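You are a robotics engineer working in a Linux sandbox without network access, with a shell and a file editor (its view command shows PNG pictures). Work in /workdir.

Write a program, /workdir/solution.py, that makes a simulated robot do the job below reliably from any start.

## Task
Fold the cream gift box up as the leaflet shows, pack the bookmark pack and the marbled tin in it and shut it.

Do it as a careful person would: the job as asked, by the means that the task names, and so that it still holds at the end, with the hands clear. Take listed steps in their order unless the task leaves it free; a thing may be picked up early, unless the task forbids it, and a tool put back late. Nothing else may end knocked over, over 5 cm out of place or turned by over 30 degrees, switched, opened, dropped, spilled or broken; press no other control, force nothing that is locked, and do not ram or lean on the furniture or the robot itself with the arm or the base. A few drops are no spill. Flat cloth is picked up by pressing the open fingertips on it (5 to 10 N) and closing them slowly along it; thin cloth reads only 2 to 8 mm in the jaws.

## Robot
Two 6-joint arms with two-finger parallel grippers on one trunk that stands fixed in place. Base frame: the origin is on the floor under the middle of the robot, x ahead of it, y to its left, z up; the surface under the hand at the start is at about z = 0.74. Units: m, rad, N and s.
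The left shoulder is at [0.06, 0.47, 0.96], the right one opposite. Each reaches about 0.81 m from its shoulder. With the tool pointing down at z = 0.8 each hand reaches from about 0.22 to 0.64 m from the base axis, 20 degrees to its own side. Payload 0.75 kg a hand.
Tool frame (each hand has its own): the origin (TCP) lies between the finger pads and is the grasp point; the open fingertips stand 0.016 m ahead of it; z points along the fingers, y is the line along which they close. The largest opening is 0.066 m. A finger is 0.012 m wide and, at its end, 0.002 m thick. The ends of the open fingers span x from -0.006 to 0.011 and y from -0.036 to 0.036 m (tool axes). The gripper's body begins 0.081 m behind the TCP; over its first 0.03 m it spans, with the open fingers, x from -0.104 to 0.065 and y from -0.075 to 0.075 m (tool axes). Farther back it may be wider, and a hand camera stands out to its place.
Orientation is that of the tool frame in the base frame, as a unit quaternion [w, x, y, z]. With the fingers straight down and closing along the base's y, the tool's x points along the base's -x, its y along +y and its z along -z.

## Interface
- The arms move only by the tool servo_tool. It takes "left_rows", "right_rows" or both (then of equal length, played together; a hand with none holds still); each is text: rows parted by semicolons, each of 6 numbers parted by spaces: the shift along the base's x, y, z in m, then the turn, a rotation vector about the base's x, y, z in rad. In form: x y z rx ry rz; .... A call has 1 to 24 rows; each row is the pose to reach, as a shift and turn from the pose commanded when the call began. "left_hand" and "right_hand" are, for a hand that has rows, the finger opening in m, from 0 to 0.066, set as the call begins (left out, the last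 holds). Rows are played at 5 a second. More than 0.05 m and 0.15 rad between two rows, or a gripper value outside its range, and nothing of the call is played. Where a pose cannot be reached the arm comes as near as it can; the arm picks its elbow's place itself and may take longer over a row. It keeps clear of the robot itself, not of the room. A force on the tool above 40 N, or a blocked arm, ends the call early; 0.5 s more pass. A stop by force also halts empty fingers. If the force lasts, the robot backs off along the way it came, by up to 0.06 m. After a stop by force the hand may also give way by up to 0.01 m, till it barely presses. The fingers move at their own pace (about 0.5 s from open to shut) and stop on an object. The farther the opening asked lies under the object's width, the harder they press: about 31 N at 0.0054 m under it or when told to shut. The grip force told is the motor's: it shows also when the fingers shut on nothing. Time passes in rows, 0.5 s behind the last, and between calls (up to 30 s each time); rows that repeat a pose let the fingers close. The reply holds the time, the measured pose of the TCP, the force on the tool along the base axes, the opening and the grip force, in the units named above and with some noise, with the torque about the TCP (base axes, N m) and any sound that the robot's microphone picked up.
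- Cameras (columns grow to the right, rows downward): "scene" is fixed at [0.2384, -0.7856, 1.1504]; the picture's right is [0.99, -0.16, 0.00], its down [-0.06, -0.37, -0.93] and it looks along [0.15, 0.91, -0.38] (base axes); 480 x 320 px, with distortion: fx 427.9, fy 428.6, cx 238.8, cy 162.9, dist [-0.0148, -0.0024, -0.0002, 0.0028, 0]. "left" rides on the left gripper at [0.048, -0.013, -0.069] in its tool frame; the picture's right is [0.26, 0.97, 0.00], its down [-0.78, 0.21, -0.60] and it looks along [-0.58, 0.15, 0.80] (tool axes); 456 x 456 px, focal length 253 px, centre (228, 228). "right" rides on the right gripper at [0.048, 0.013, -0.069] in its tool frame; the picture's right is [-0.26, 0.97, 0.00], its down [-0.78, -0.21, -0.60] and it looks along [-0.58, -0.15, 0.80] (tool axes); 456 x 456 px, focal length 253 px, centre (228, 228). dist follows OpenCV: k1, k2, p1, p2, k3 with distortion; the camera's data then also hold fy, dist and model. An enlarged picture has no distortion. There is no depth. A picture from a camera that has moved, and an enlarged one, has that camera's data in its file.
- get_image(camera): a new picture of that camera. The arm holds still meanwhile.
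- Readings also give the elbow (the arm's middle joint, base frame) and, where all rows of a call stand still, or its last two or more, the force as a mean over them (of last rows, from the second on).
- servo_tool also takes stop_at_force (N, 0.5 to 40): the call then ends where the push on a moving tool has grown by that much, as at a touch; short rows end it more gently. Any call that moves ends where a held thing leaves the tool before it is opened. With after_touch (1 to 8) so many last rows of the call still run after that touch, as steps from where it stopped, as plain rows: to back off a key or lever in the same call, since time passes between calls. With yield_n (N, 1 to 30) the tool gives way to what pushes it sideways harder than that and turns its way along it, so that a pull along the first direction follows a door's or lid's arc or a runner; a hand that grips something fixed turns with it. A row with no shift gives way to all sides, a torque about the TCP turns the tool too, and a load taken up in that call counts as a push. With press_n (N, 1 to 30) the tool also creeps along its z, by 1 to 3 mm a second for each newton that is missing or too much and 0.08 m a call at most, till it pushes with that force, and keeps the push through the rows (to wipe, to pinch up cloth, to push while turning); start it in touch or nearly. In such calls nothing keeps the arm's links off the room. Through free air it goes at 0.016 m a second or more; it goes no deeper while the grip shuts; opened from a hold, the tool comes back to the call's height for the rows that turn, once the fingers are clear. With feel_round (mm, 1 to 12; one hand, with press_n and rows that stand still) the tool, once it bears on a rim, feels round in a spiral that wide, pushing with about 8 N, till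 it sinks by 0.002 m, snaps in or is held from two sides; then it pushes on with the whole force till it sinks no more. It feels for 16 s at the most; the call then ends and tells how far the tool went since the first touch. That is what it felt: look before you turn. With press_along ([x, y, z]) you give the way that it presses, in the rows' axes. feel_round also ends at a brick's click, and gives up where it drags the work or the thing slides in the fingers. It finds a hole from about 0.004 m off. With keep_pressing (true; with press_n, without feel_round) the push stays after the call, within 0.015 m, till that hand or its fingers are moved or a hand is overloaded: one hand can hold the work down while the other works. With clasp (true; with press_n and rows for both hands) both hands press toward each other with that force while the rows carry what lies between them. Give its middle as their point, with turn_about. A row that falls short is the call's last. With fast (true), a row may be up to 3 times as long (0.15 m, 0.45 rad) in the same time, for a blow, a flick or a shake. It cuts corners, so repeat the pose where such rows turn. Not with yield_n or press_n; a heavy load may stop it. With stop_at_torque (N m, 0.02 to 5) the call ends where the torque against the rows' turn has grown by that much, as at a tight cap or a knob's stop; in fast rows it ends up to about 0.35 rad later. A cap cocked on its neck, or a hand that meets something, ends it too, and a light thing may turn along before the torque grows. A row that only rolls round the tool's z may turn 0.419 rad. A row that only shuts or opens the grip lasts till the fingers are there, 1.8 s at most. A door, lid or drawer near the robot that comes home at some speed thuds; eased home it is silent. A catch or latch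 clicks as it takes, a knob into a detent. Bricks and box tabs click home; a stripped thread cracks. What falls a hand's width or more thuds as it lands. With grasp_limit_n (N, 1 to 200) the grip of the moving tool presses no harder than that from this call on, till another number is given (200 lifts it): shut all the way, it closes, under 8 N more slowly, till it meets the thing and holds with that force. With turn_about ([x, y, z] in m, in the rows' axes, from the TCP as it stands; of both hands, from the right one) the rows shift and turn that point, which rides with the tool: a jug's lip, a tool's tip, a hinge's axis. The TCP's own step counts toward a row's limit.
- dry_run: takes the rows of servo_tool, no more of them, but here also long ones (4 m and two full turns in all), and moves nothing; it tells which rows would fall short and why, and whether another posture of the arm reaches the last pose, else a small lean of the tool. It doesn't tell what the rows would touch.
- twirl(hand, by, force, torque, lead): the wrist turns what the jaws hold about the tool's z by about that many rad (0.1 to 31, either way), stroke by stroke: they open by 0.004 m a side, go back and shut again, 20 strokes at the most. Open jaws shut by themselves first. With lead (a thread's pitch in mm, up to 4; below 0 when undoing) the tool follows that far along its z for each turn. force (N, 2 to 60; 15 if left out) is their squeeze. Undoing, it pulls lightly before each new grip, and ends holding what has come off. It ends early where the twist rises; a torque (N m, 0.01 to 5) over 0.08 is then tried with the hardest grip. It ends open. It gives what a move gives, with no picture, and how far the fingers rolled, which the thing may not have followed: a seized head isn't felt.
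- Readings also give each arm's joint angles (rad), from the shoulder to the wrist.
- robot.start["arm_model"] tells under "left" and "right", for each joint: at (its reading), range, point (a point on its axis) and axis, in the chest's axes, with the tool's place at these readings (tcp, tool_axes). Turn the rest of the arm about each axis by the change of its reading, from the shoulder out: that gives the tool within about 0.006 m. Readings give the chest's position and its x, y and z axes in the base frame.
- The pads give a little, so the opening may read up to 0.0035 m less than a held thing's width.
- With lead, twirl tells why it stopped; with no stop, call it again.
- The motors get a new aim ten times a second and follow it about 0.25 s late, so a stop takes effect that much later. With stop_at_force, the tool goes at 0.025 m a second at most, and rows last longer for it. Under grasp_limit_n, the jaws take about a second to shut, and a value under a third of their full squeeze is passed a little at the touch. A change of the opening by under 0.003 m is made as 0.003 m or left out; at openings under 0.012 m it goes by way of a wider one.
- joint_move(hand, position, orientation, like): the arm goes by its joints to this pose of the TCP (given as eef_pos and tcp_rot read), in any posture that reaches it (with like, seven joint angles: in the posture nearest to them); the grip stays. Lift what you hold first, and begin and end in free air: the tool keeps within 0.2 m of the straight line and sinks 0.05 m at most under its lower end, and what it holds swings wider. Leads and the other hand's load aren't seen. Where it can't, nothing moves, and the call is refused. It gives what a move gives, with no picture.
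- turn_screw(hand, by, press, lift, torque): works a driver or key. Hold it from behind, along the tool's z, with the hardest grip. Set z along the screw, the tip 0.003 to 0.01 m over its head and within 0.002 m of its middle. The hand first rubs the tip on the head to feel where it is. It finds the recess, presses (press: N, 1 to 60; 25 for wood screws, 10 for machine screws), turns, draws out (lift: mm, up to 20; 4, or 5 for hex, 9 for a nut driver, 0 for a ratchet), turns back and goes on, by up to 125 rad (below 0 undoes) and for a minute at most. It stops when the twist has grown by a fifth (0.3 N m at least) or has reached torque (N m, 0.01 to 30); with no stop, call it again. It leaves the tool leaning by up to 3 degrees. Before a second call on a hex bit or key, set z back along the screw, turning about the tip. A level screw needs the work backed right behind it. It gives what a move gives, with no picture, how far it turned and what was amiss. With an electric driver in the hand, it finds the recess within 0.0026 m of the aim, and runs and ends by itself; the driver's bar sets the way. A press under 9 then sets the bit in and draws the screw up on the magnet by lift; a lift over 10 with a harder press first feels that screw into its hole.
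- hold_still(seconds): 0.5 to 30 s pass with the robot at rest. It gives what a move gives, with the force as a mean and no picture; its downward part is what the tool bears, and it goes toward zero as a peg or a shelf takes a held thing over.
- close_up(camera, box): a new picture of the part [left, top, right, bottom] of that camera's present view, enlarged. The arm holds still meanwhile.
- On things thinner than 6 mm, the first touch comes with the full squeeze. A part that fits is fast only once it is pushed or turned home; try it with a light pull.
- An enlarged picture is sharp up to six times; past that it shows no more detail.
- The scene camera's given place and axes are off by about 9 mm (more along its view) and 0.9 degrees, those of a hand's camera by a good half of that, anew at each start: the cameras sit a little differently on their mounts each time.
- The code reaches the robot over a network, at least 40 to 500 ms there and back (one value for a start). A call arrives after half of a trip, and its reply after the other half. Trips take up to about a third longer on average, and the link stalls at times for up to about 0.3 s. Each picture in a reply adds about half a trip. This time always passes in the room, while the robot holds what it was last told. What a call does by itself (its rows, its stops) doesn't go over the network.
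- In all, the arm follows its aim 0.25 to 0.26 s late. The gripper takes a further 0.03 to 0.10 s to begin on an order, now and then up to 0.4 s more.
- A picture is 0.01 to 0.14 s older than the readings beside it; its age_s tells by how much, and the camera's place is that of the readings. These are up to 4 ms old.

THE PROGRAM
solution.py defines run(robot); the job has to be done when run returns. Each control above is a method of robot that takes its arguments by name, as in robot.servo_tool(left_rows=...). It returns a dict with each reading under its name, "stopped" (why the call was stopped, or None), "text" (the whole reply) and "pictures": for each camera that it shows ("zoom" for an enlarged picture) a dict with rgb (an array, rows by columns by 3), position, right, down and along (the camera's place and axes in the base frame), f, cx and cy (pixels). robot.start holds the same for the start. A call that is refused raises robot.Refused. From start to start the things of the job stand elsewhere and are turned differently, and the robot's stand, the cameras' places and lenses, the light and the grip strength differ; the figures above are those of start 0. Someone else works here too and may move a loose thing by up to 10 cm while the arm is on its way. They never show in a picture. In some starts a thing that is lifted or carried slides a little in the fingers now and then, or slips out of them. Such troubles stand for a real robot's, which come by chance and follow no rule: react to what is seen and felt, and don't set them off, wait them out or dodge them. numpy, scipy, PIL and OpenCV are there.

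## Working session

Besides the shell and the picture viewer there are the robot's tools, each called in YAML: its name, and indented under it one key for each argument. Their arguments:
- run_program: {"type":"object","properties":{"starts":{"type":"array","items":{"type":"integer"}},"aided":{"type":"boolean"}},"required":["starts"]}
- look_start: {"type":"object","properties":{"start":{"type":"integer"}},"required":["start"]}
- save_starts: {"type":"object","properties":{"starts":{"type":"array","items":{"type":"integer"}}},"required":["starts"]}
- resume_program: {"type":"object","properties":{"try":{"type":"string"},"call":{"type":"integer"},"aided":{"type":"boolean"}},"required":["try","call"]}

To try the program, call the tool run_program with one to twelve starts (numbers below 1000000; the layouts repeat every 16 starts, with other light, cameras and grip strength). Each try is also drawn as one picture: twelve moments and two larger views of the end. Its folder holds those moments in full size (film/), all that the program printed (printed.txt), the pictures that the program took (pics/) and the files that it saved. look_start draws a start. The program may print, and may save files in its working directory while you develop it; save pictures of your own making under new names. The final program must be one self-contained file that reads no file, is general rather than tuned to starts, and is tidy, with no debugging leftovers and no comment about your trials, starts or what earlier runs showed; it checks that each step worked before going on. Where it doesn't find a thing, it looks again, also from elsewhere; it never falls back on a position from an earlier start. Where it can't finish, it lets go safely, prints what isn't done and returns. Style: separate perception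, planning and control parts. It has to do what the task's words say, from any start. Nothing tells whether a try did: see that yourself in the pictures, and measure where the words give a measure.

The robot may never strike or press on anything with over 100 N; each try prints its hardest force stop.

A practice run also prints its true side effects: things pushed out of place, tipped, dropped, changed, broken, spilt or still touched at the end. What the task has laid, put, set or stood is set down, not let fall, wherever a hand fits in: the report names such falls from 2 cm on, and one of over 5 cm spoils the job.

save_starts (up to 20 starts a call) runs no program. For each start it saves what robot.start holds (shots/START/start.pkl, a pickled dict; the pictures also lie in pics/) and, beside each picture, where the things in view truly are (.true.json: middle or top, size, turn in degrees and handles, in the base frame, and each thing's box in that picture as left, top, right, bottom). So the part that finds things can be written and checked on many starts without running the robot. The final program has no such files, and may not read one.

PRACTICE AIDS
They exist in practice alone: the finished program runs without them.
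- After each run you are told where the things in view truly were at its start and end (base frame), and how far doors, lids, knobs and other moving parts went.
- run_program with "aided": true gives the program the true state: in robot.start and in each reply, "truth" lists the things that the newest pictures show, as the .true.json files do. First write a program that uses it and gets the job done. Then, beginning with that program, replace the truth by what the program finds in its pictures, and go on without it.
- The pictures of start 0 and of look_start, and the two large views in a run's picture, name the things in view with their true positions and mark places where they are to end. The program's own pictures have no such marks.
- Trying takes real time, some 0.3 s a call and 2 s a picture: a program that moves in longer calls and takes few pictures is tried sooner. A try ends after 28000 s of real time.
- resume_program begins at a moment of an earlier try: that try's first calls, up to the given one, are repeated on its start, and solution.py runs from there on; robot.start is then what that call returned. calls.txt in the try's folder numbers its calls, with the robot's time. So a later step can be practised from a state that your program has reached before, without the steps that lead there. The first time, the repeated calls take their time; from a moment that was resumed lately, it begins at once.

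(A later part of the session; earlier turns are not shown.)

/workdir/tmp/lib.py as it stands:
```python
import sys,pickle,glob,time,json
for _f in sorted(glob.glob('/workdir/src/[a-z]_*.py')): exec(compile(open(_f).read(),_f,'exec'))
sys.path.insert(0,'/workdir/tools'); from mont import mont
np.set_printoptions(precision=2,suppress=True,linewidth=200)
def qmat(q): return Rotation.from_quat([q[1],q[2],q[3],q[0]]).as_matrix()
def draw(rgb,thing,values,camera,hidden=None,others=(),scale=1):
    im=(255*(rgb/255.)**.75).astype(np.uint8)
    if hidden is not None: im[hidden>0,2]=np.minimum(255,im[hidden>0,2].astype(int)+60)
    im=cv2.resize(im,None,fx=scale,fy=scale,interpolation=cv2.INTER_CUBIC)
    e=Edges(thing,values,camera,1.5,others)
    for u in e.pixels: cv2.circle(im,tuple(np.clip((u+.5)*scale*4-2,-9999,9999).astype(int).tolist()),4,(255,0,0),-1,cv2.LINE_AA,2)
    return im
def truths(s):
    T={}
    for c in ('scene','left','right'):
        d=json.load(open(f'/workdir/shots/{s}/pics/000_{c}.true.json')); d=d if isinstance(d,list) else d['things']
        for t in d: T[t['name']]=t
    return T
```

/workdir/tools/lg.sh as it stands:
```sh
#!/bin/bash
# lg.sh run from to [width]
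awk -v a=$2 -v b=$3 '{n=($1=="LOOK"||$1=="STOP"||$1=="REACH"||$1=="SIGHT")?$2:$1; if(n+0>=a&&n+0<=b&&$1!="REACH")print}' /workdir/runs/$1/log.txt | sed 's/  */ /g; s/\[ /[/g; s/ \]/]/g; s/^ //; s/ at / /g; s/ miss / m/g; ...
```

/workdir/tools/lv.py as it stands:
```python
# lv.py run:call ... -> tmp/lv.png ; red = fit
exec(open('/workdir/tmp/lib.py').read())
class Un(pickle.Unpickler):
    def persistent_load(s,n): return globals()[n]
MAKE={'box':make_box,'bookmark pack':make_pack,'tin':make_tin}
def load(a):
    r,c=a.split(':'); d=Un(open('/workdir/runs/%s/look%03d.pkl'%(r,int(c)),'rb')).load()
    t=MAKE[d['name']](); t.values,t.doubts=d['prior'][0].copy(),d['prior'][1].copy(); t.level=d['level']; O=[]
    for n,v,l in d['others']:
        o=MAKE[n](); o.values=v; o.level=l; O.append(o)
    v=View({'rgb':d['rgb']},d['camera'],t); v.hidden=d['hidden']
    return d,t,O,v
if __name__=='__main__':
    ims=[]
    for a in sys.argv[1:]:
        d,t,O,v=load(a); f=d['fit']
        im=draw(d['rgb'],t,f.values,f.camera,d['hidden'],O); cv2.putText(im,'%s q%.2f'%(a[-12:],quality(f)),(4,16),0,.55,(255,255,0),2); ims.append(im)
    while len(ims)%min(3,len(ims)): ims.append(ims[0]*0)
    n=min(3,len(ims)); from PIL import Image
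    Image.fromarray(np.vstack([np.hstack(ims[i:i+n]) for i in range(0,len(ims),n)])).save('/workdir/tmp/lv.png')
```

```bash
cd /workdir; f() { tools/lg.sh 065_start$1 $2 $3 300 | sed -E 's/ (nbe|fbe|nfe|ffe)=-?(8[6-9]|9[0-2])\b//g; s/ t[0-9]+//' | cut -c1-${4:-170}; }; echo "--28"; f 28 270 282 150| grep -v "w65\|w66";  f 28 311 326 | grep -v "w65\|w66"; echo ...;  f 28 340 360 150 | grep -v "w65\|w66\|LOOK"; echo "-- 18 lid gap"; f 18 574 574 330;  echo "-- 16 pack"; f 16 640 652 200 
```

```text
--28
LOOK 272 r box ok=1 q=0.78 n=132 tries=1 cpu0.6 spot [389.5 17.2 -0.4] d[-0.1 0.8 0.3] bias [0. -0.4 -0.5] err [-1. 2.3 0.9] ri=6/6~3 in=-2/4~4 ns=87/
273 R n5 [-1.5 -179. 59.9] m[-1.5 1.9 -0.1] w0.0 F[1. 1. 4.] | ri=6 in=4 ns=86 nfe=85 fs=81 ffe=82
274 R n3 [-1.9 -179.3 36.9] m[-1.9 1.6 -1.1] w0.0 F[1. 0. 4.] | ri=6 in=4 ns=86 nfe=85 fs=81 ffe=82
275 L n11 [-1. 5.2 40.5] m[-1. 0.2 1.5] w30.1 F[0. -1. 4.] | ri=6 in=4 ns=86 nfe=85 fs=81 ffe=82
276 L n3 [-0.4 4.2 18.9] m[-0.4 -0.8 1.9] w30.1 F[-5. 5. 4.] | ri=6 in=4 ns=86 nfe=85 fs=81 ffe=82
277 L n4 [-1.2 2.4 6.3] m[-1.2 -2.6 1.3] w29.9 F[1. 3. 17.] | ri=6 in=4 ns=88 nfe=85 fs=81 ffe=82
278 R n9 [-0.9 -152.4 33.4] m[-0.9 -2.5 -2.8] w0.0 F[-3. -6. -5.] | fr=8 ri=18 in=14 ns=88 nfe=85 fs=81 ffe=82
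279 R n6 [-0.1 -100.9 70.7] m[-0.1 0.3 0.9] w43.5 F[-7. -7. 3.] | fr=60 ri=27 in=16 ns=88 fs=80 ffe=82
280 R n4 [0.3 -70.1 70.3] m[0.3 0.9 -0.2] w43.8 F[-6. -7. 5.] | fr=83 ri=24 in=14 ns=88 fs=79
281 R n2 [0.4 -57.2 66.9] m[0.4 1.5 3.2] w44.0 F[-7. -7. 5.] | fr=90 ri=28 in=17 ns=88 fs=79 ffe=94
282 R n2 [-0. -52.3 47.8] m[-0. 1. -1.] w44.5 F[-5. -5. 6.] | fr=86 ri=50 in=37 ns=87 fs=82
LOOK 313 r box ok=1 q=0.85 n=213 tries=1 cpu7.9 spot [388. 17.7 -0.3] d[-0.2 0.9 0.] bias [0. -0.4 1.4] err [-1.5 2.9 1.] fr=51/51~1 ri=48/54~3 in=56/59~4 ns=87/86~1/85~2
LOOK 316 r box ok=1 q=0.86 n=107 tries=1 cpu0.5 spot [387.6 16.9 -0.3] d[-0.3 -0.8 -0.] bias [0.2 0.4 0.5] err [-1.9 2.1 0.9] fr=52/51~1 ri=49/54~2 in=57/59~4 ns=87/86~2/
317 R n3 [-2.5 -103.3 109.6] m[-2.5 1.2 0.5] w44.0 F[-8. -7. 1.] | fr=51 ri=54 in=59 ns=86 nfe=85 fs=84 ffe=83
318 R n3 [-2.7 -101.9 88.9] m[-2.7 2.7 1.8] w44.0 F[0. 2. 4.] | fr=51 ri=54 in=59 ns=86 nfe=85 fs=84 ffe=83
319 L n10 [-2. 2.2 40.3] m[-2. -2.8 1.3] w30.1 F[1. -1. 2.] | fr=51 ri=54 in=59 ns=86 nfe=85 fs=84 ffe=83
320 L n3 [-1.7 2.4 18.3] m[-1.7 -2.6 1.3] w30.1 F[-4. 6. 4.] | fr=51 ri=54 in=59 ns=86 nfe=85 fs=84 ffe=83
321 L n4 [-1.4 1.9 6.1] m[-1.4 -3.1 1.1] w30.2 F[-4. 5. 17.] | fr=51 ri=54 in=59 ns=86 nfe=85 fs=84 ffe=83
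322 R n5 [-5. -81.7 53.] m[-5. 4.8 0.9] w44.0 F[-7. -8. 2.] | fr=51 ri=54 in=59 ns=86 nfe=85 fs=84 ffe=83
323 R n6 [-1.5 -68.2 50.1] m[-1.5 2. 0.5] w44.2 F[-7. -8. 2.] | fr=61 ri=53 in=57 ns=86 nfe=85 fs=84
324 R n2 [-1.3 -44.9 56.7] m[-1.3 7. 16.2] w44.2 F[-12. -14. 20.] | fr=91 ri=49 in=56 ns=85 nfe=97 fs=84 ffe=95
325 R n2 [-1.2 -45.6 57.1] m[-1.2 6.3 16.6] w43.8 F[-3. -5. 3.] | fr=90 ri=49 in=56 ns=85 nfe=93 fs=84 ffe=94
STOP 325 row 2 (right hand): 48 N (the readings are from after the stop); 
326 L n1 [-1.1 2.1 6.6] m[-0.1 0.4 -1.9] w29.9 F[1. -0. -6.] | fr=89 ri=49 in=56 ns=85 fs=84 ffe=93
...
342 R n3 [0. -104.8 109.9] m[0. -0.9 -0.1] w44.0 F[-8. -6. 1.] | fr=51 ri=49 in=56 ns=85 nfe=85 fs=81 ffe=82
343 R n3 [0.6 -104.9 87.6] m[0.6 -1.1 -0.4] w44.0 F[1. 1. 3.] | fr=51 ri=49 in=56 ns=85 nfe=85 fs=81 ffe=82
344 L n11 [-1.9 7.5 39.2] m[-1.9 2.5 0.2] w30.1 F[1. -1. 4.] | fr=51 ri=49 in=56 ns=85 nfe=85 fs=81 ffe=82
345 L n3 [-0.9 4.9 17.6] m[-0.9 -0.1 0.6] w30.1 F[-4. 5. 4.] | fr=51 ri=49 in=56 ns=85 nfe=85 fs=81 ffe=82
346 L n4 [-0.4 4.2 6.] m[-0.4 -0.8 1.] w30.2 F[-7. 8. 19.] | fr=51 ri=49 in=56 ns=85 nfe=85 fs=81 ffe=82
347 R n4 [-2. -82.2 53.9] m[-2. 3.7 1.] w44.0 F[-8. -8. 1.] | fr=51 ri=49 in=56 ns=85 nfe=85 fs=81 ffe=82
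348 R n6 [0.1 -69.4 52.1] m[0.1 0.7 1.5] w44.2 F[-9. -9. 3.] | fr=57 ri=51 in=56 ns=85 nfe=85 fs=81 ffe=84
349 R n2 [2.5 -44.8 56.1] m[2.5 6.7 14.8] w43.4 F[-7. -8. 16.] | fr=89 ri=46 in=53 ns=84 fs=83 ffe=97
350 R n2 [2.8 -44.1 55.8] m[2.8 7.5 14.4] w42.9 F[3. 2. 26.] | fr=91 ri=46 in=53 ns=84 nfe=98 fs=83 ffe=96
351 R n2 [-0.8 -61.5 35.9] m[-0.8 -7.4 -6.7] w45.3 F[6. 7. 8.] | fr=71 ri=52 in=68 ns=89 fs=89
352 L n5 [-0.4 100.6 72.3] m[-0.4 0.6 -0.7] w30.1 F[7. -5. -6.] | fr=71 ri=52 in=69 ns=90 fs=90
353 L n2 [0.9 104.9 16.4] m[0.9 -1.1 -0.6] w60.0 F[-2. 2. 5.] | fr=71 ri=52 in=70 ns=90 fs=90
354 L n4 [0.5 105.5 6.] m[0.5 -0.5 1.] w60.6 F[-6. 6. 22.] | fr=71 ri=52 in=70 ns=90 fs=90
355 R n2 [-1.2 -62.5 38.2] m[-1.2 -9.7 -3.8] w44.2 F[-7. -9. 11.] | fr=73 ri=48 in=74 ns=90 fs=90
356 R n3 [-1.4 -56.1 26.7] m[-1.4 -3.7 -9.] w39.4 F[-7. -10. 4.] | fr=84 ri=56 in=82 ns=90 fs=90
357 R n2 [-2.4 -56.2 20.2] m[-2.4 -0.2 -1.3] w25.3 F[-10. -14. 4.] | fr=88 ri=71 in=84 ns=88 fs=88
358 R n7 [-0.7 -61.9 19.4] m[-0.7 1.3 2.1] w8.6 F[4. 7. 11.] | fr=90 ri=70 in=110 ns=88 fs=88
359 R n5 [-0.7 -61.7 18.7] m[-0.7 1.6 2.2] w8.8 F[8. 10. 0.] | fr=90 ri=69 in=111 ba=-2 li=2 ns=88 fs=88
360 R n4 [-0.7 -61.1 23.7] m[-0.7 2.1 6.7] w8.3 F[-9. -12. 0.] | fr=90 ri=73 in=107 li=2 ns=88 fs=88
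-- 18 lid gap
LOOK 574 r box ok=1 q=0.74 n=235 tries=1 cpu4.2 spot [385.1 -40.1 -1.] d[-1.4 -6. 0.1] bias [0.1 0.5 0.6] err [-2.6 -0.6 -0.1] fr=89/89~2 ri=72/86~2 in=93/93~4 ba=90/87~2 li=83/92~3 fl=92/88~5 ns=90/89~1 nfe=85/90~2 nw=94/90~2 fs=90/89~1/90~2 fw=95/95~2
-- 16 pack
640 L n9 [-57.6 291.2 218.1] m[2.9 -3.5 -3.9] w66.0 F[6. -5. -0.] | fr=50 ri=49 in=61 ba=33 fl=46 ns=83 fs=86 ffe=84
641 L n3 [-59.7 292.4 197.5] m[0.8 -2.3 -2.5] w66.0 F[0. -0. 4.] | fr=50 ri=49 in=61 ba=33 fl=46 ns=83 fs=86 ffe=84
642 R n6 [127.5 -236.2 204.8] m[4.4 0.8 -1.8] w66.0 F[13. 3. -1.] | fr=50 ri=49 in=61 ba=33 fl=46 nw=90 fs=86 ffe=84 fw=94
643 R n3 [124.6 -236. 185.3] m[1.4 1. 0.8] w66.0 F[2. 0. 5.] | fr=50 ri=49 in=61 ba=33 fl=46 nw=90 fs=86 ffe=84 fw=94
LOOK 644 r bookmark pack ok=1 q=0.87 n=60 tries=1 cpu0.0 spot [537.8 -242.1 -18.8] d[-0.2 1.4 -0.] bias [0.1 -0.7 -0.] true [539. -246. 749.] 161
645 R n14 [130.7 -224.1 98.4] m[0.5 -0.1 2.4] w66.0 F[2. 0. 3.] | fr=50 ri=49 in=61 ba=33 fl=46 nw=90 fs=86 ffe=84 fw=94
646 R n3 [130.7 -224. 75.] m[0.5 -0.1 1.] w66.0 F[1. 1. 4.] | fr=50 ri=49 in=61 ba=33 fl=46 nw=90 fs=86 ffe=84 fw=94
LOOK 647 r bookmark pack ok=1 q=0.87 n=60 tries=1 cpu0.0 spot [538.3 -241.4 -18.7] d[0.5 0.7 0.] bias [-0.2 -0.2 1.5] true [539. -246. 749.] 161
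648 R n2 [131.8 -222.9 30.4] m[1. 0.5 1.4] w66.0 F[2. 1. 4.] | fr=50 ri=49 in=61 ba=33 fl=46 nw=90 fs=86 ffe=84 fw=94
649 R n3 [136.3 -223.6 16.6] m[5.5 -0.3 12.6] w65.7 F[-7. -3. 17.] | fr=50 ri=49 in=61 ba=33 fl=46 nw=90 fs=86 ffe=84 fw=94
650 R n7 [137.8 -228.7 8.] m[7. -5.4 4.] w0.0 F[4. 1. 6.] | fr=50 ri=49 in=61 ba=33 fl=46 nw=90 fs=86 ffe=84 fw=94
651 R n1 [136.1 -228. 8.3] m[5.3 -4.7 2.3] w0.0 F[-1. -1. -4.] | fr=50 ri=49 in=61 ba=33 fl=46 nw=90 fs=86 ffe=84 fw=94
652 R n5 [133. -224.3 45.6] m[2.3 -0.9 -5.4] w65.9 F[1. 0. -6.] | fr=50 ri=49 in=61 ba=33 fl=46 nw=90 fs=86 ffe=84 fw=94
```

```bash
cd /workdir; tools/lg.sh 065_start16 653 680 400 | sed -E 's/\|.*//; s/ t[0-9]+//' | cut -c1-170 | grep "LOOK\|STOP\|w[345]"; sed -n '/^def make_pack/,$p' src/b_shapes.py; for s in 28 22 18 31; do grep "LOOK.*\(pack\|tin\)" runs/065_start$s/log.txt | sed 's/  */ /g; s/ tries.*spot//; s/ d\[.*true/ true/' | cut -c6-100 | tail -6; done
```

```text
LOOK 658 r bookmark pack ok=1 q=0.89 n=80 tries=2 cpu0.2 spot [565.1 -188.3 -25.5] d[19.6 58.3 -6.8] bias [0. -0. 0.3] true [567. -193. 749.] 154
LOOK 661 r bookmark pack ok=1 q=0.86 n=58 tries=1 cpu0.0 spot [565.6 -188.4 -25.5] d[0.5 -0.1 0.] bias [-0.2 0.1 1.2] true [567. -193. 749.] 154
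664 R n7 [159.5 -173.8 -0.2] m[-0.3 -2.6 -4.2] w41.3 F[12. 7. 5.] 
665 R n3 [162.1 -172.1 67.5] m[2.3 -0.9 -7.5] w41.3 F[2. 0. -6.] 
666 R n12 [-28.4 4.4 69.2] m[-0.4 0.9 -5.8] w41.3 F[12. 16. -3.] 
LOOK 667 r box ok=0 q=0.31 n=37 tries=2 cpu1.7 spot [370.1 -38. -22.8] d[-30.1 -15.4 -24.7] bias [-0.2 0.1 1.2] err [-33.6 -12.5 -24.4] fr=83/50~2 ri=74/49~2 in=96/61~3 b
668 R n3 [-29. 3.2 145.7] m[-1. -0.3 -6.1] w41.3 F[1. 2. -6.] 
LOOK 669 r box ok=0 q=0.50 n=34 tries=2 cpu1.5 spot [400.6 -24.6 1.] d[0.4 -2.1 -0.9] bias [-0.2 0.1 1.2] err [-3.2 0.9 -0.6] fr=83/50~2 ri=74/49~2 in=96/61~3 ba=29/33~2 
670 R n3 [-26.6 6.7 77.3] m[1.4 3.2 2.3] w41.3 F[1. 2. 2.] 
671 R n12 [161.9 -175.3 74.4] m[2.1 -4.1 -0.6] w41.3 F[-17. -8. -0.] 
672 R n3 [161.6 -174.4 41.1] m[1.8 -3.1 2.1] w41.3 F[2. 1. 3.] 
673 R n4 [158.4 -169. 1.6] m[-1.4 2.2 -1.4] w41.3 F[-1. 0. 3.] 
674 R n5 [161.3 -167.6 76.5] m[1.5 3.7 -7.5] w53.3 F[2. 1. -5.] 
675 R n1 [163.7 -169.1 84.2] m[3.9 2.1 -1.8] w53.3 F[-2. -1. -5.] 
def make_pack():
    return Item('bookmark pack', 42, 100, 18,
                [Slab('base', band(21, -50, 50), 0, 18, ('red', 'shaded', 'shaded')),
                 Slab('base', band(21, -15, 15), 18, 18.1, ('band',) * 3)])


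def make_tin():
    green_top = [23 * heading(angle) for angle in range(0, 360, 10)]
    return Item('tin', 51, 51, 20, [Slab('base', green_top, 19.9, 20, ('green',) * 3)])


520 r bookmark pack ok=1 q=0.75 n=60 [ 296. -258.4 18.6] true [ 295. -261. 749.] -161
523 r bookmark pack ok=1 q=0.84 n=60 [ 296.5 -258.4 18.9] true [ 295. -261. 749.] -161
535 r bookmark pack ok=1 q=0.84 n=60 [354.2 18.1 91.8] true [355. 16. 752.] -88
539 r tin ok=1 q=0.80 n=36 [ 392. -247.2 0.5] true [ 390. -251. 750.] 44
542 r tin ok=1 q=0.80 n=36 [ 392. -246.9 -10.1] true [ 390. -251. 750.] 44
554 r tin ok=1 q=0.68 n=36 [436.8 23.7 5. ] true [438. 21. 753.] 67
498 r bookmark pack ok=1 q=0.85 n=60 [ 585.8 -240.6 -45.1] true [ 583. -241. 749.] 134
501 r bookmark pack ok=1 q=0.85 n=60 [ 586. -240.5 -45.4] true [ 583. -241. 749.] 134
513 r bookmark pack ok=1 q=0.82 n=60 [ 396.1 -4.1 -103.4] true [394. -5. 752.] 77
517 r tin ok=1 q=0.77 n=36 [ 424.4 -222.3 -6.9] true [ 423. -223. 750.] -40
520 r tin ok=1 q=0.77 n=36 [ 426.4 -221.8 -12.9] true [ 423. -223. 750.] -40
534 r tin ok=1 q=0.48 n=36 [472.7 -20.3 -2.6] true [470. -20. 753.] -28
508 r bookmark pack ok=0 q=0.45 n=66 [ 404.7 -294.2 -90.5] true [ 407. -293. 749.] 85
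511 r bookmark pack ok=1 q=0.69 n=60 [ 404.7 -294.7 -90.4] true [ 407. -293. 749.] 85
525 r bookmark pack ok=1 q=0.84 n=60 [359.7 -32.5 -94.8] true [362. -30. 752.] 85
529 r tin ok=1 q=0.68 n=36 [ 508.3 -348.2 -0.9] true [ 513. -346. 750.] -67
532 r tin ok=1 q=0.80 n=36 [ 509.4 -347.7 -0.8] true [ 513. -346. 750.] -67
544 r tin ok=1 q=0.50 n=36 [441.3 -30.4 29.1] true [445. -28. 753.] -37
430 r bookmark pack ok=1 q=0.85 n=60 [ 537.2 -238.6 55.6] true [ 537. -243. 749.] -124
433 r bookmark pack ok=1 q=0.88 n=66 [ 538.2 -237.9 55.6] true [ 537. -243. 749.] -124
445 r bookmark pack ok=1 q=0.84 n=60 [359.4 14.3 83.4] true [358. 11. 752.] -97
449 r tin ok=1 q=0.80 n=36 [ 402.2 -275.5 -6.5] true [ 398. -278. 750.] -24
452 r tin ok=1 q=0.80 n=36 [ 400.2 -275.7 -24.2] true [ 398. -278. 750.] -24
464 r tin ok=1 q=0.50 n=36 [439.6 3. -3.2] true [441. 1. 753.] 3
```

```bash
cd /workdir; grep "^LOOK 5[7-9]" runs/065_start18/log.txt | sed -E 's/  */ /g; s/spot.*err//; s/ (nfe|ffe|nbe|fbe|in|ns|fs|ri|fr)=[^ ]*//g'; grep "^LOOK \(49\|50\)" runs/065_start31/log.txt | sed -E 's/  */ /g; s/spot.*err//; s/ (nfe|ffe|nbe|fbe|in|ns|fs|ri|fr)=[^ ]*//g'; python3 tools/lv.py 065_start18:574 065_start18:579 065_start18:592 065_start31:494 065_start28:584 065_start22:534
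```

```text
LOOK 59 r tin ok=1 q=0.55 n=36 tries=1 cpu0.0 spot [348.6 41.8 -5.1] d[-0.5 -1.4 -4.3] bias [ 0.2 0.4 -1.2] true [349. 45. 750.] -93
LOOK 574 r box ok=1 q=0.74 n=235 tries=1 cpu4.2  [-2.6 -0.6 -0.1] ba=90/87~2 li=83/92~3 fl=92/88~5 nw=94/90~2 fw=95/95~2
LOOK 579 r box ok=1 q=0.77 n=236 tries=1 cpu4.2  [-2.5 -1. 0.1] ba=90/87~2 li=94/92~2 fl=90/88~5 nw=94/90~2 fw=95/95~2
LOOK 589 r box ok=1 q=0.77 n=224 tries=1 cpu4.2  [-2.8 -1.4 0. ] ba=90/87~2 li=80/92~4 fl=92/88~5 nw=94/90~2 fw=95/95~2
LOOK 592 r box ok=1 q=0.84 n=389 tries=1 cpu4.5  [-2.2 -1.5 -0.2] ba=88/87~1 li=91/92~1 fl=90/88~5 nw=94/90~2 fw=95/95~2
LOOK 494 r box ok=1 q=0.94 n=173 tries=1 cpu3.8  [-0.2 3.7 0.3] ba=85/86~2 li=77/77~2 fl=91/89~5 nw=94/90~2 fw=96/94~2
LOOK 499 r box ok=1 q=0.70 n=244 tries=1 cpu3.9  [-0.2 3.2 0.3] ba=85/86~2 li=77/77~2 fl=91/89~5 nw=94/90~2 fw=96/94~2
```

View /workdir/tmp/lv.png

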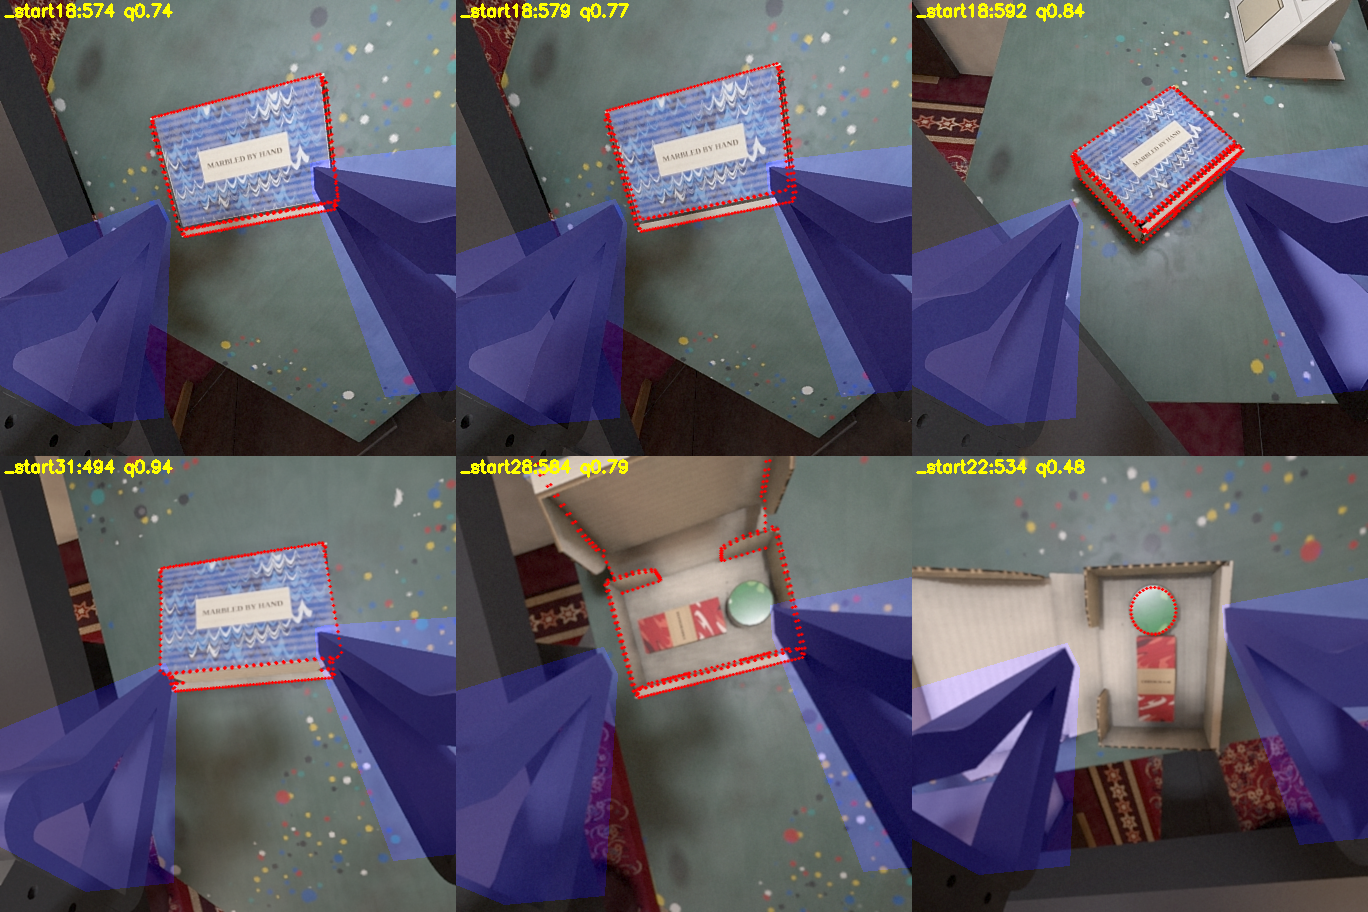

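```bash
cd /workdir; f() { tools/lg.sh 065_start$1 $2 $3 400 | sed -E 's/ (nbe|fbe|nfe|ffe|fr|ri|in|fl|fs|ns|fw)=[^ ]*//g; s/ t[0-9]+//' | cut -c1-${4:-170}; }; f 22 429 450; grep "^REACH" runs/065_start{22,18}/log.txt | cut -c1-200; f 18 460 469; grep -n "def joints_for" -A22 src/a_geometry.py | head -40
```

```text
LOOK 429 l box ok=1 q=0.84 n=55 tries=1 cpu0.5 spot [399.1 -21.2 -2.5] d[-0.1 -2.1 0.3] bias [-0. 0.1 -0.2] err [0.5 -1.3 -0.5] nw=98/98~2
430 L n5 [-52.9 62.8 96.6] m[-3.4 -0.7 -0.4] w39.6 F[-8. 10. -0.] | nw=98
431 L n3 [-50.8 63.4 76.1] m[-1.3 -0. 1.1] w39.6 F[2. -2. 4.] | nw=98
LOOK 432 l box ok=1 q=0.67 n=155 tries=1 cpu0.3 spot [401.2 -20.7 -2.4] d[2.2 0.5 0.2] bias [-0.9 -0.2 0.3] err [2.7 -0.7 -0.4] nw=98/98~1
433 L n3 [56.5 70.9 98.3] m[6.9 4.9 1.3] w39.6 F[-13. 13. -2.] |
434 L n3 [53.2 69.1 76.4] m[3.6 3.1 1.4] w39.6 F[2. -3. 4.] |
LOOK 435 l box ok=0 q=0.51 n=37 tries=1 cpu0.3 spot [401.9 -20.6 -2.4] d[0.6 0.1 0.] bias [-0.9 -0.2 0.3] err [3.4 -0.6 -0.4]
436 L n7 [34. 59.7 203.7] m[-0.1 -0.1 -2.8] w65.6 F[14. -11. 1.] |
437 L n3 [34. 59.9 185.7] m[-0.2 0. 1.2] w65.6 F[1. -1. 4.] |
LOOK 438 l box ok=1 q=0.83 n=391 tries=1 cpu0.3 spot [401.8 -20.8 -2.3] d[0.5 -0. 0.1] bias [-0.3 0.1 0.9] err [3.3 -0.8 -0.3]
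439 L n7 [50.7 64.4 99.6] m[1.1 -1.6 2.6] w39.6 F[-14. 15. -2.] |
440 L n3 [50.5 65. 76.5] m[0.9 -1. 1.5] w39.6 F[2. -1. 3.] |
441 R n9 [-1.1 -59.8 87.6] m[-1.1 -1.8 1.6] w60.0 F[-6. -6. 2.] |
442 R n3 [-1.1 -57.6 64.1] m[-1.1 0.4 0.1] w60.0 F[2. 2. 3.] |
443 R n4 [-2.9 -57.8 54.1] m[-2.9 0.2 2.1] w59.7 F[-1. -2. 19.] |
444 L n3 [53. 66.7 31.7] m[1.1 0.5 1.7] w29.6 F[3. -2. 4.] |
445 L n3 [50.6 68.5 27.] m[0.9 2.3 -3.] w3.4 F[17. -17. -4.] |
446 L n9 [63.5 27.9 30.2] m[-7.7 1.5 0.2] w4.5 F[2. -3. -0.] |
447 L n12 [66. 26.7 28.3] m[-15.3 4.3 -1.7] w4.4 F[6. -9. 0.] | left OOR: row 1 (row 1: joint 2 its end (1 is the shoulder); short by 0.009 m and 0.087 rad)
448 L n13 [66.3 26.6 28.3] m[16.8 -35. -1.7] w4.7 F[-2. -0. -1.] | left OOR: row 1 (row 1: joint 2 its end (1 is the shoulder); short by 0.006 m and 0.052 rad)
449 L n1 [70. 27.7 31.9] m[3.7 1.2 1.6] w3.9 F[11. -12. -2.] |
450 L n6 [80.7 47.7 70.1] m[10.2 11.3 -3.9] w65.5 F[18. -15. -3.] |
runs/065_start22/log.txt:REACH 447 left  1 (row 1: joint 2 at its end (1 is at the shoulder); short by 0.009 
runs/065_start22/log.txt:REACH 448 left  1 (row 1: joint 2 at its end (1 is at the shoulder); short by 0.006 
runs/065_start18/log.txt:REACH 468 left  6 (row 6: joint 2 at its end (1 is at the shoulder); short by 0.008 
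LOOK 460 l box ok=1 q=0.71 n=215 tries=2 cpu1.4 spot [385.6 -33.8 -1.] d[-0.9 -9.5 -0.2] bias [-0. -0. 0.7] err [-3.7 -2.3 -0.1]
461 L n5 [46.9 63.4 98.] m[-2.7 -2.4 1.] w39.8 F[-12. 13. 0.] |
462 L n3 [47.6 63.5 75.8] m[-2. -2.2 0.8] w39.8 F[2. -2. 4.] |
463 R n9 [-1.9 -58.8 85.7] m[-1.9 -0.8 -0.3] w59.8 F[-7. -5. 2.] |
464 R n3 [-0.9 -57.7 64.9] m[-0.9 0.3 0.9] w59.8 F[2. 1. 4.] |
465 R n4 [-1.3 -57.8 53.1] m[-1.3 0.2 1.1] w59.8 F[0. 0. 17.] |
466 L n3 [54.5 66.9 30.7] m[2.6 1.3 0.7] w29.9 F[1. -3. 3.] |
467 L n3 [48.6 65.9 25.2] m[-1.2 0.3 -4.8] w3.5 F[16. -17. -6.] |
468 L n9 [51. 44.4 30.8] m[-20.1 17.9 0.8] w3.7 F[-6. 5. 1.] | left OOR: row 6 (row 6: joint 2 its end (1 is the shoulder); short by 0.008 m and 0.14 rad)
469 L n1 [51. 43.5 34.7] m[0. -0.9 1.9] w3.9 F[-12. 11. -3.] |
121:def joints_for(hand, tcp, turn):
122-    """Joint angles, elbow up, for one tool pose or for many."""
123-    x, y, z = np.moveaxis(tcp - WRIST_TO_TCP * turn[..., 2] - SHOULDER[hand], -1, 0)
124-    upper, crank = np.linalg.norm(UPPER_ARM), np.arctan2(UPPER_ARM[0], UPPER_ARM[2])
125-    bend = np.arccos(np.clip((x * x + y * y + z * z - upper ** 2 - FOREARM ** 2)
126-                             / (2 * upper * FOREARM), -1, 1))
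127-    waist = np.arctan2(y, x)
128-    shoulder = (np.arctan2(np.hypot(x, y), z) - crank
129-                - np.arctan2(FOREARM * np.sin(bend), upper + FOREARM * np.cos(bend)))
130-    elbow = bend + crank
131-    rest = np.swapaxes(about(2, waist) @ about(1, shoulder + elbow), -1, -2) @ turn
132-    return np.stack([waist, shoulder, elbow, np.arctan2(rest[..., 1, 2], rest[..., 0, 2]),
133-                     np.arccos(np.clip(rest[..., 2, 2], -1, 1)),
134-                     np.arctan2(rest[..., 2, 1], -rest[..., 2, 0])], -1)
135-
136-
137-def hand_turn(closing, lean=(0, 0)):
138-    """Fingers down and closing along a level direction, the wrist leaning over by `lean`."""
139-    across = np.array([closing[0], closing[1], 0.])
140-    upright = np.stack([np.cross(across, -UP), across, -UP], 1)
141-    return rotation(np.cross(UP, [lean[0], lean[1], 0.]) * DEG) @ upright
142-
143-
```

```bash
cd /workdir; f() { tools/lg.sh 065_start$1 $2 $3 400 | sed -E 's/ (nbe|fbe|nfe|ffe|fr|ri|in|fl|fs|ns|fw)=[^ ]*//g; s/ t[0-9]+//; s/ tries.*spot//' | cut -c1-${4:-200}; }; f 16 52 71
```

```text
LOOK 52 l box ok=1 q=0.93 n=161 [367.6 106.2 -175.7] d[0.7 -0.5 -0.3] bias [-0.4 -0. 2.4] err [-2.4 0.7 0.1]
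53 R n7 [116.5 87.7 100.4] m[1.5 -2.3 4.5] w66.0 F[9. 15. -1.] | 
54 R n3 [114. 87. 78.3] m[-1. -3. 4.4] w66.0 F[-1. -1. 4.] | 
55 L n5 [-114.5 -92.1 4.9] m[0.5 -2.1 1.9] w16.3 F[-1. 2. 3.] R n5 [116.5 90.9 4.5] m[1.5 0.9 0.6] w15.9 F[1. 1. 4.] | 
56 L n24 [117.2 -80.9 3.5] m[-6.5 -13.2 0.5] w16.4 F[-1. -7. 10.] R n24 [-27.6 172.6 3.] m[13.4 -0.8 -0.9] w15.5 F[12. 7. 11.] | 
57 L n1 [120.9 -78.5 3.3] m[-2.8 -10.8 0.3] w16.3 F[-2. -4. 8.] R n1 [-34.9 169.5 3.] m[6.1 -3.9 -1.] w15.6 F[3. -2. 12.] | left OOR: row 1 (row 1: the arm would meet the robot's body; short by 0.007 
58 L n2 [121.1 -78.3 3.3] m[-2.6 -10.5 0.3] w16.3 F[-1. -4. 9.] R n2 [-35.7 169. 2.8] m[5.3 -4.5 -1.1] w15.7 F[11. 5. 11.] | left OOR: row 1 (row 1: the arm would meet the robot's body; short by 0.024
59 L n2 [-125.5 -88.2 3.3] m[-10.5 1.8 -11.7] w16.3 F[-5. -0. 8.] R n2 [110.9 84.7 3.1] m[-4.1 -5.3 -12.9] w15.9 F[12. -9. 9.] | left OOR: row 1 (row 1: the arm would meet the robot's body; short by 0
60 L n3 [-117.6 -94.9 96.3] m[-2.6 -4.9 -6.7] w66.0 F[1. 0. -6.] R n3 [118.8 86.4 74.] m[3.8 -3.6 -29.9] w65.8 F[-1. 2. -6.] | 
LOOK 61 l box ok=1 q=0.87 n=171 [330.8 66. -99.3] d[0.4 15.5 -9.8] bias [-0.3 -1. 0.6] err [-2.2 3. 0.2]
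62 R n8 [334.4 55.5 200.] m[2.7 2.2 -22.] w65.8 F[-7. 6. 1.] | 
63 R n3 [335.9 54.3 173.2] m[4.2 0.9 -26.8] w65.8 F[-1. 1. 4.] | 
64 L n6 [-120.4 84.8 89.6] m[-5.4 -5.2 -5.4] w66.0 F[-6. -8. 0.] | 
65 L n3 [-120. 84.8 67.] m[-5. -5.2 -6.] w66.0 F[-0. -0. 3.] | 
LOOK 66 l box ok=1 q=0.92 n=130 [331.6 64.2 -99.3] d[0.8 -1.7 -0.] bias [-0.3 0.6 1.6] err [-1.4 1.2 0.2]
67 R n7 [115.8 82.2 67.6] m[0.8 -7.8 -29.1] w65.8 F[15. -5. 2.] | 
68 R n3 [116.8 85.9 49.6] m[1.8 -4.1 -25.2] w65.8 F[-3. -0. 4.] | 
69 L n5 [-117.6 87.2 2.5] m[-2.6 -2.8 -0.5] w16.3 F[-7. -11. 12.] R n5 [114.3 90.5 4.2] m[-0.7 0.5 -0.5] w16.6 F[22. -12. 27.] | 
70 L n22 [-120.1 86.1 5.1] m[-59. 122.4 2.1] w16.3 F[-4. -8. 3.] R n22 [108.7 98.3 4.8] m[111.6 -87.8 0.1] w16.1 F[-12. 4. -1.] | 
STOP 70 row 3 (right hand): 40 N (the readings are from after the stop); 
71 L n1 [-120.8 85. 5.2] m[-0.7 -1. -1.9] w16.3 F[4. 6. -3.] | 
```

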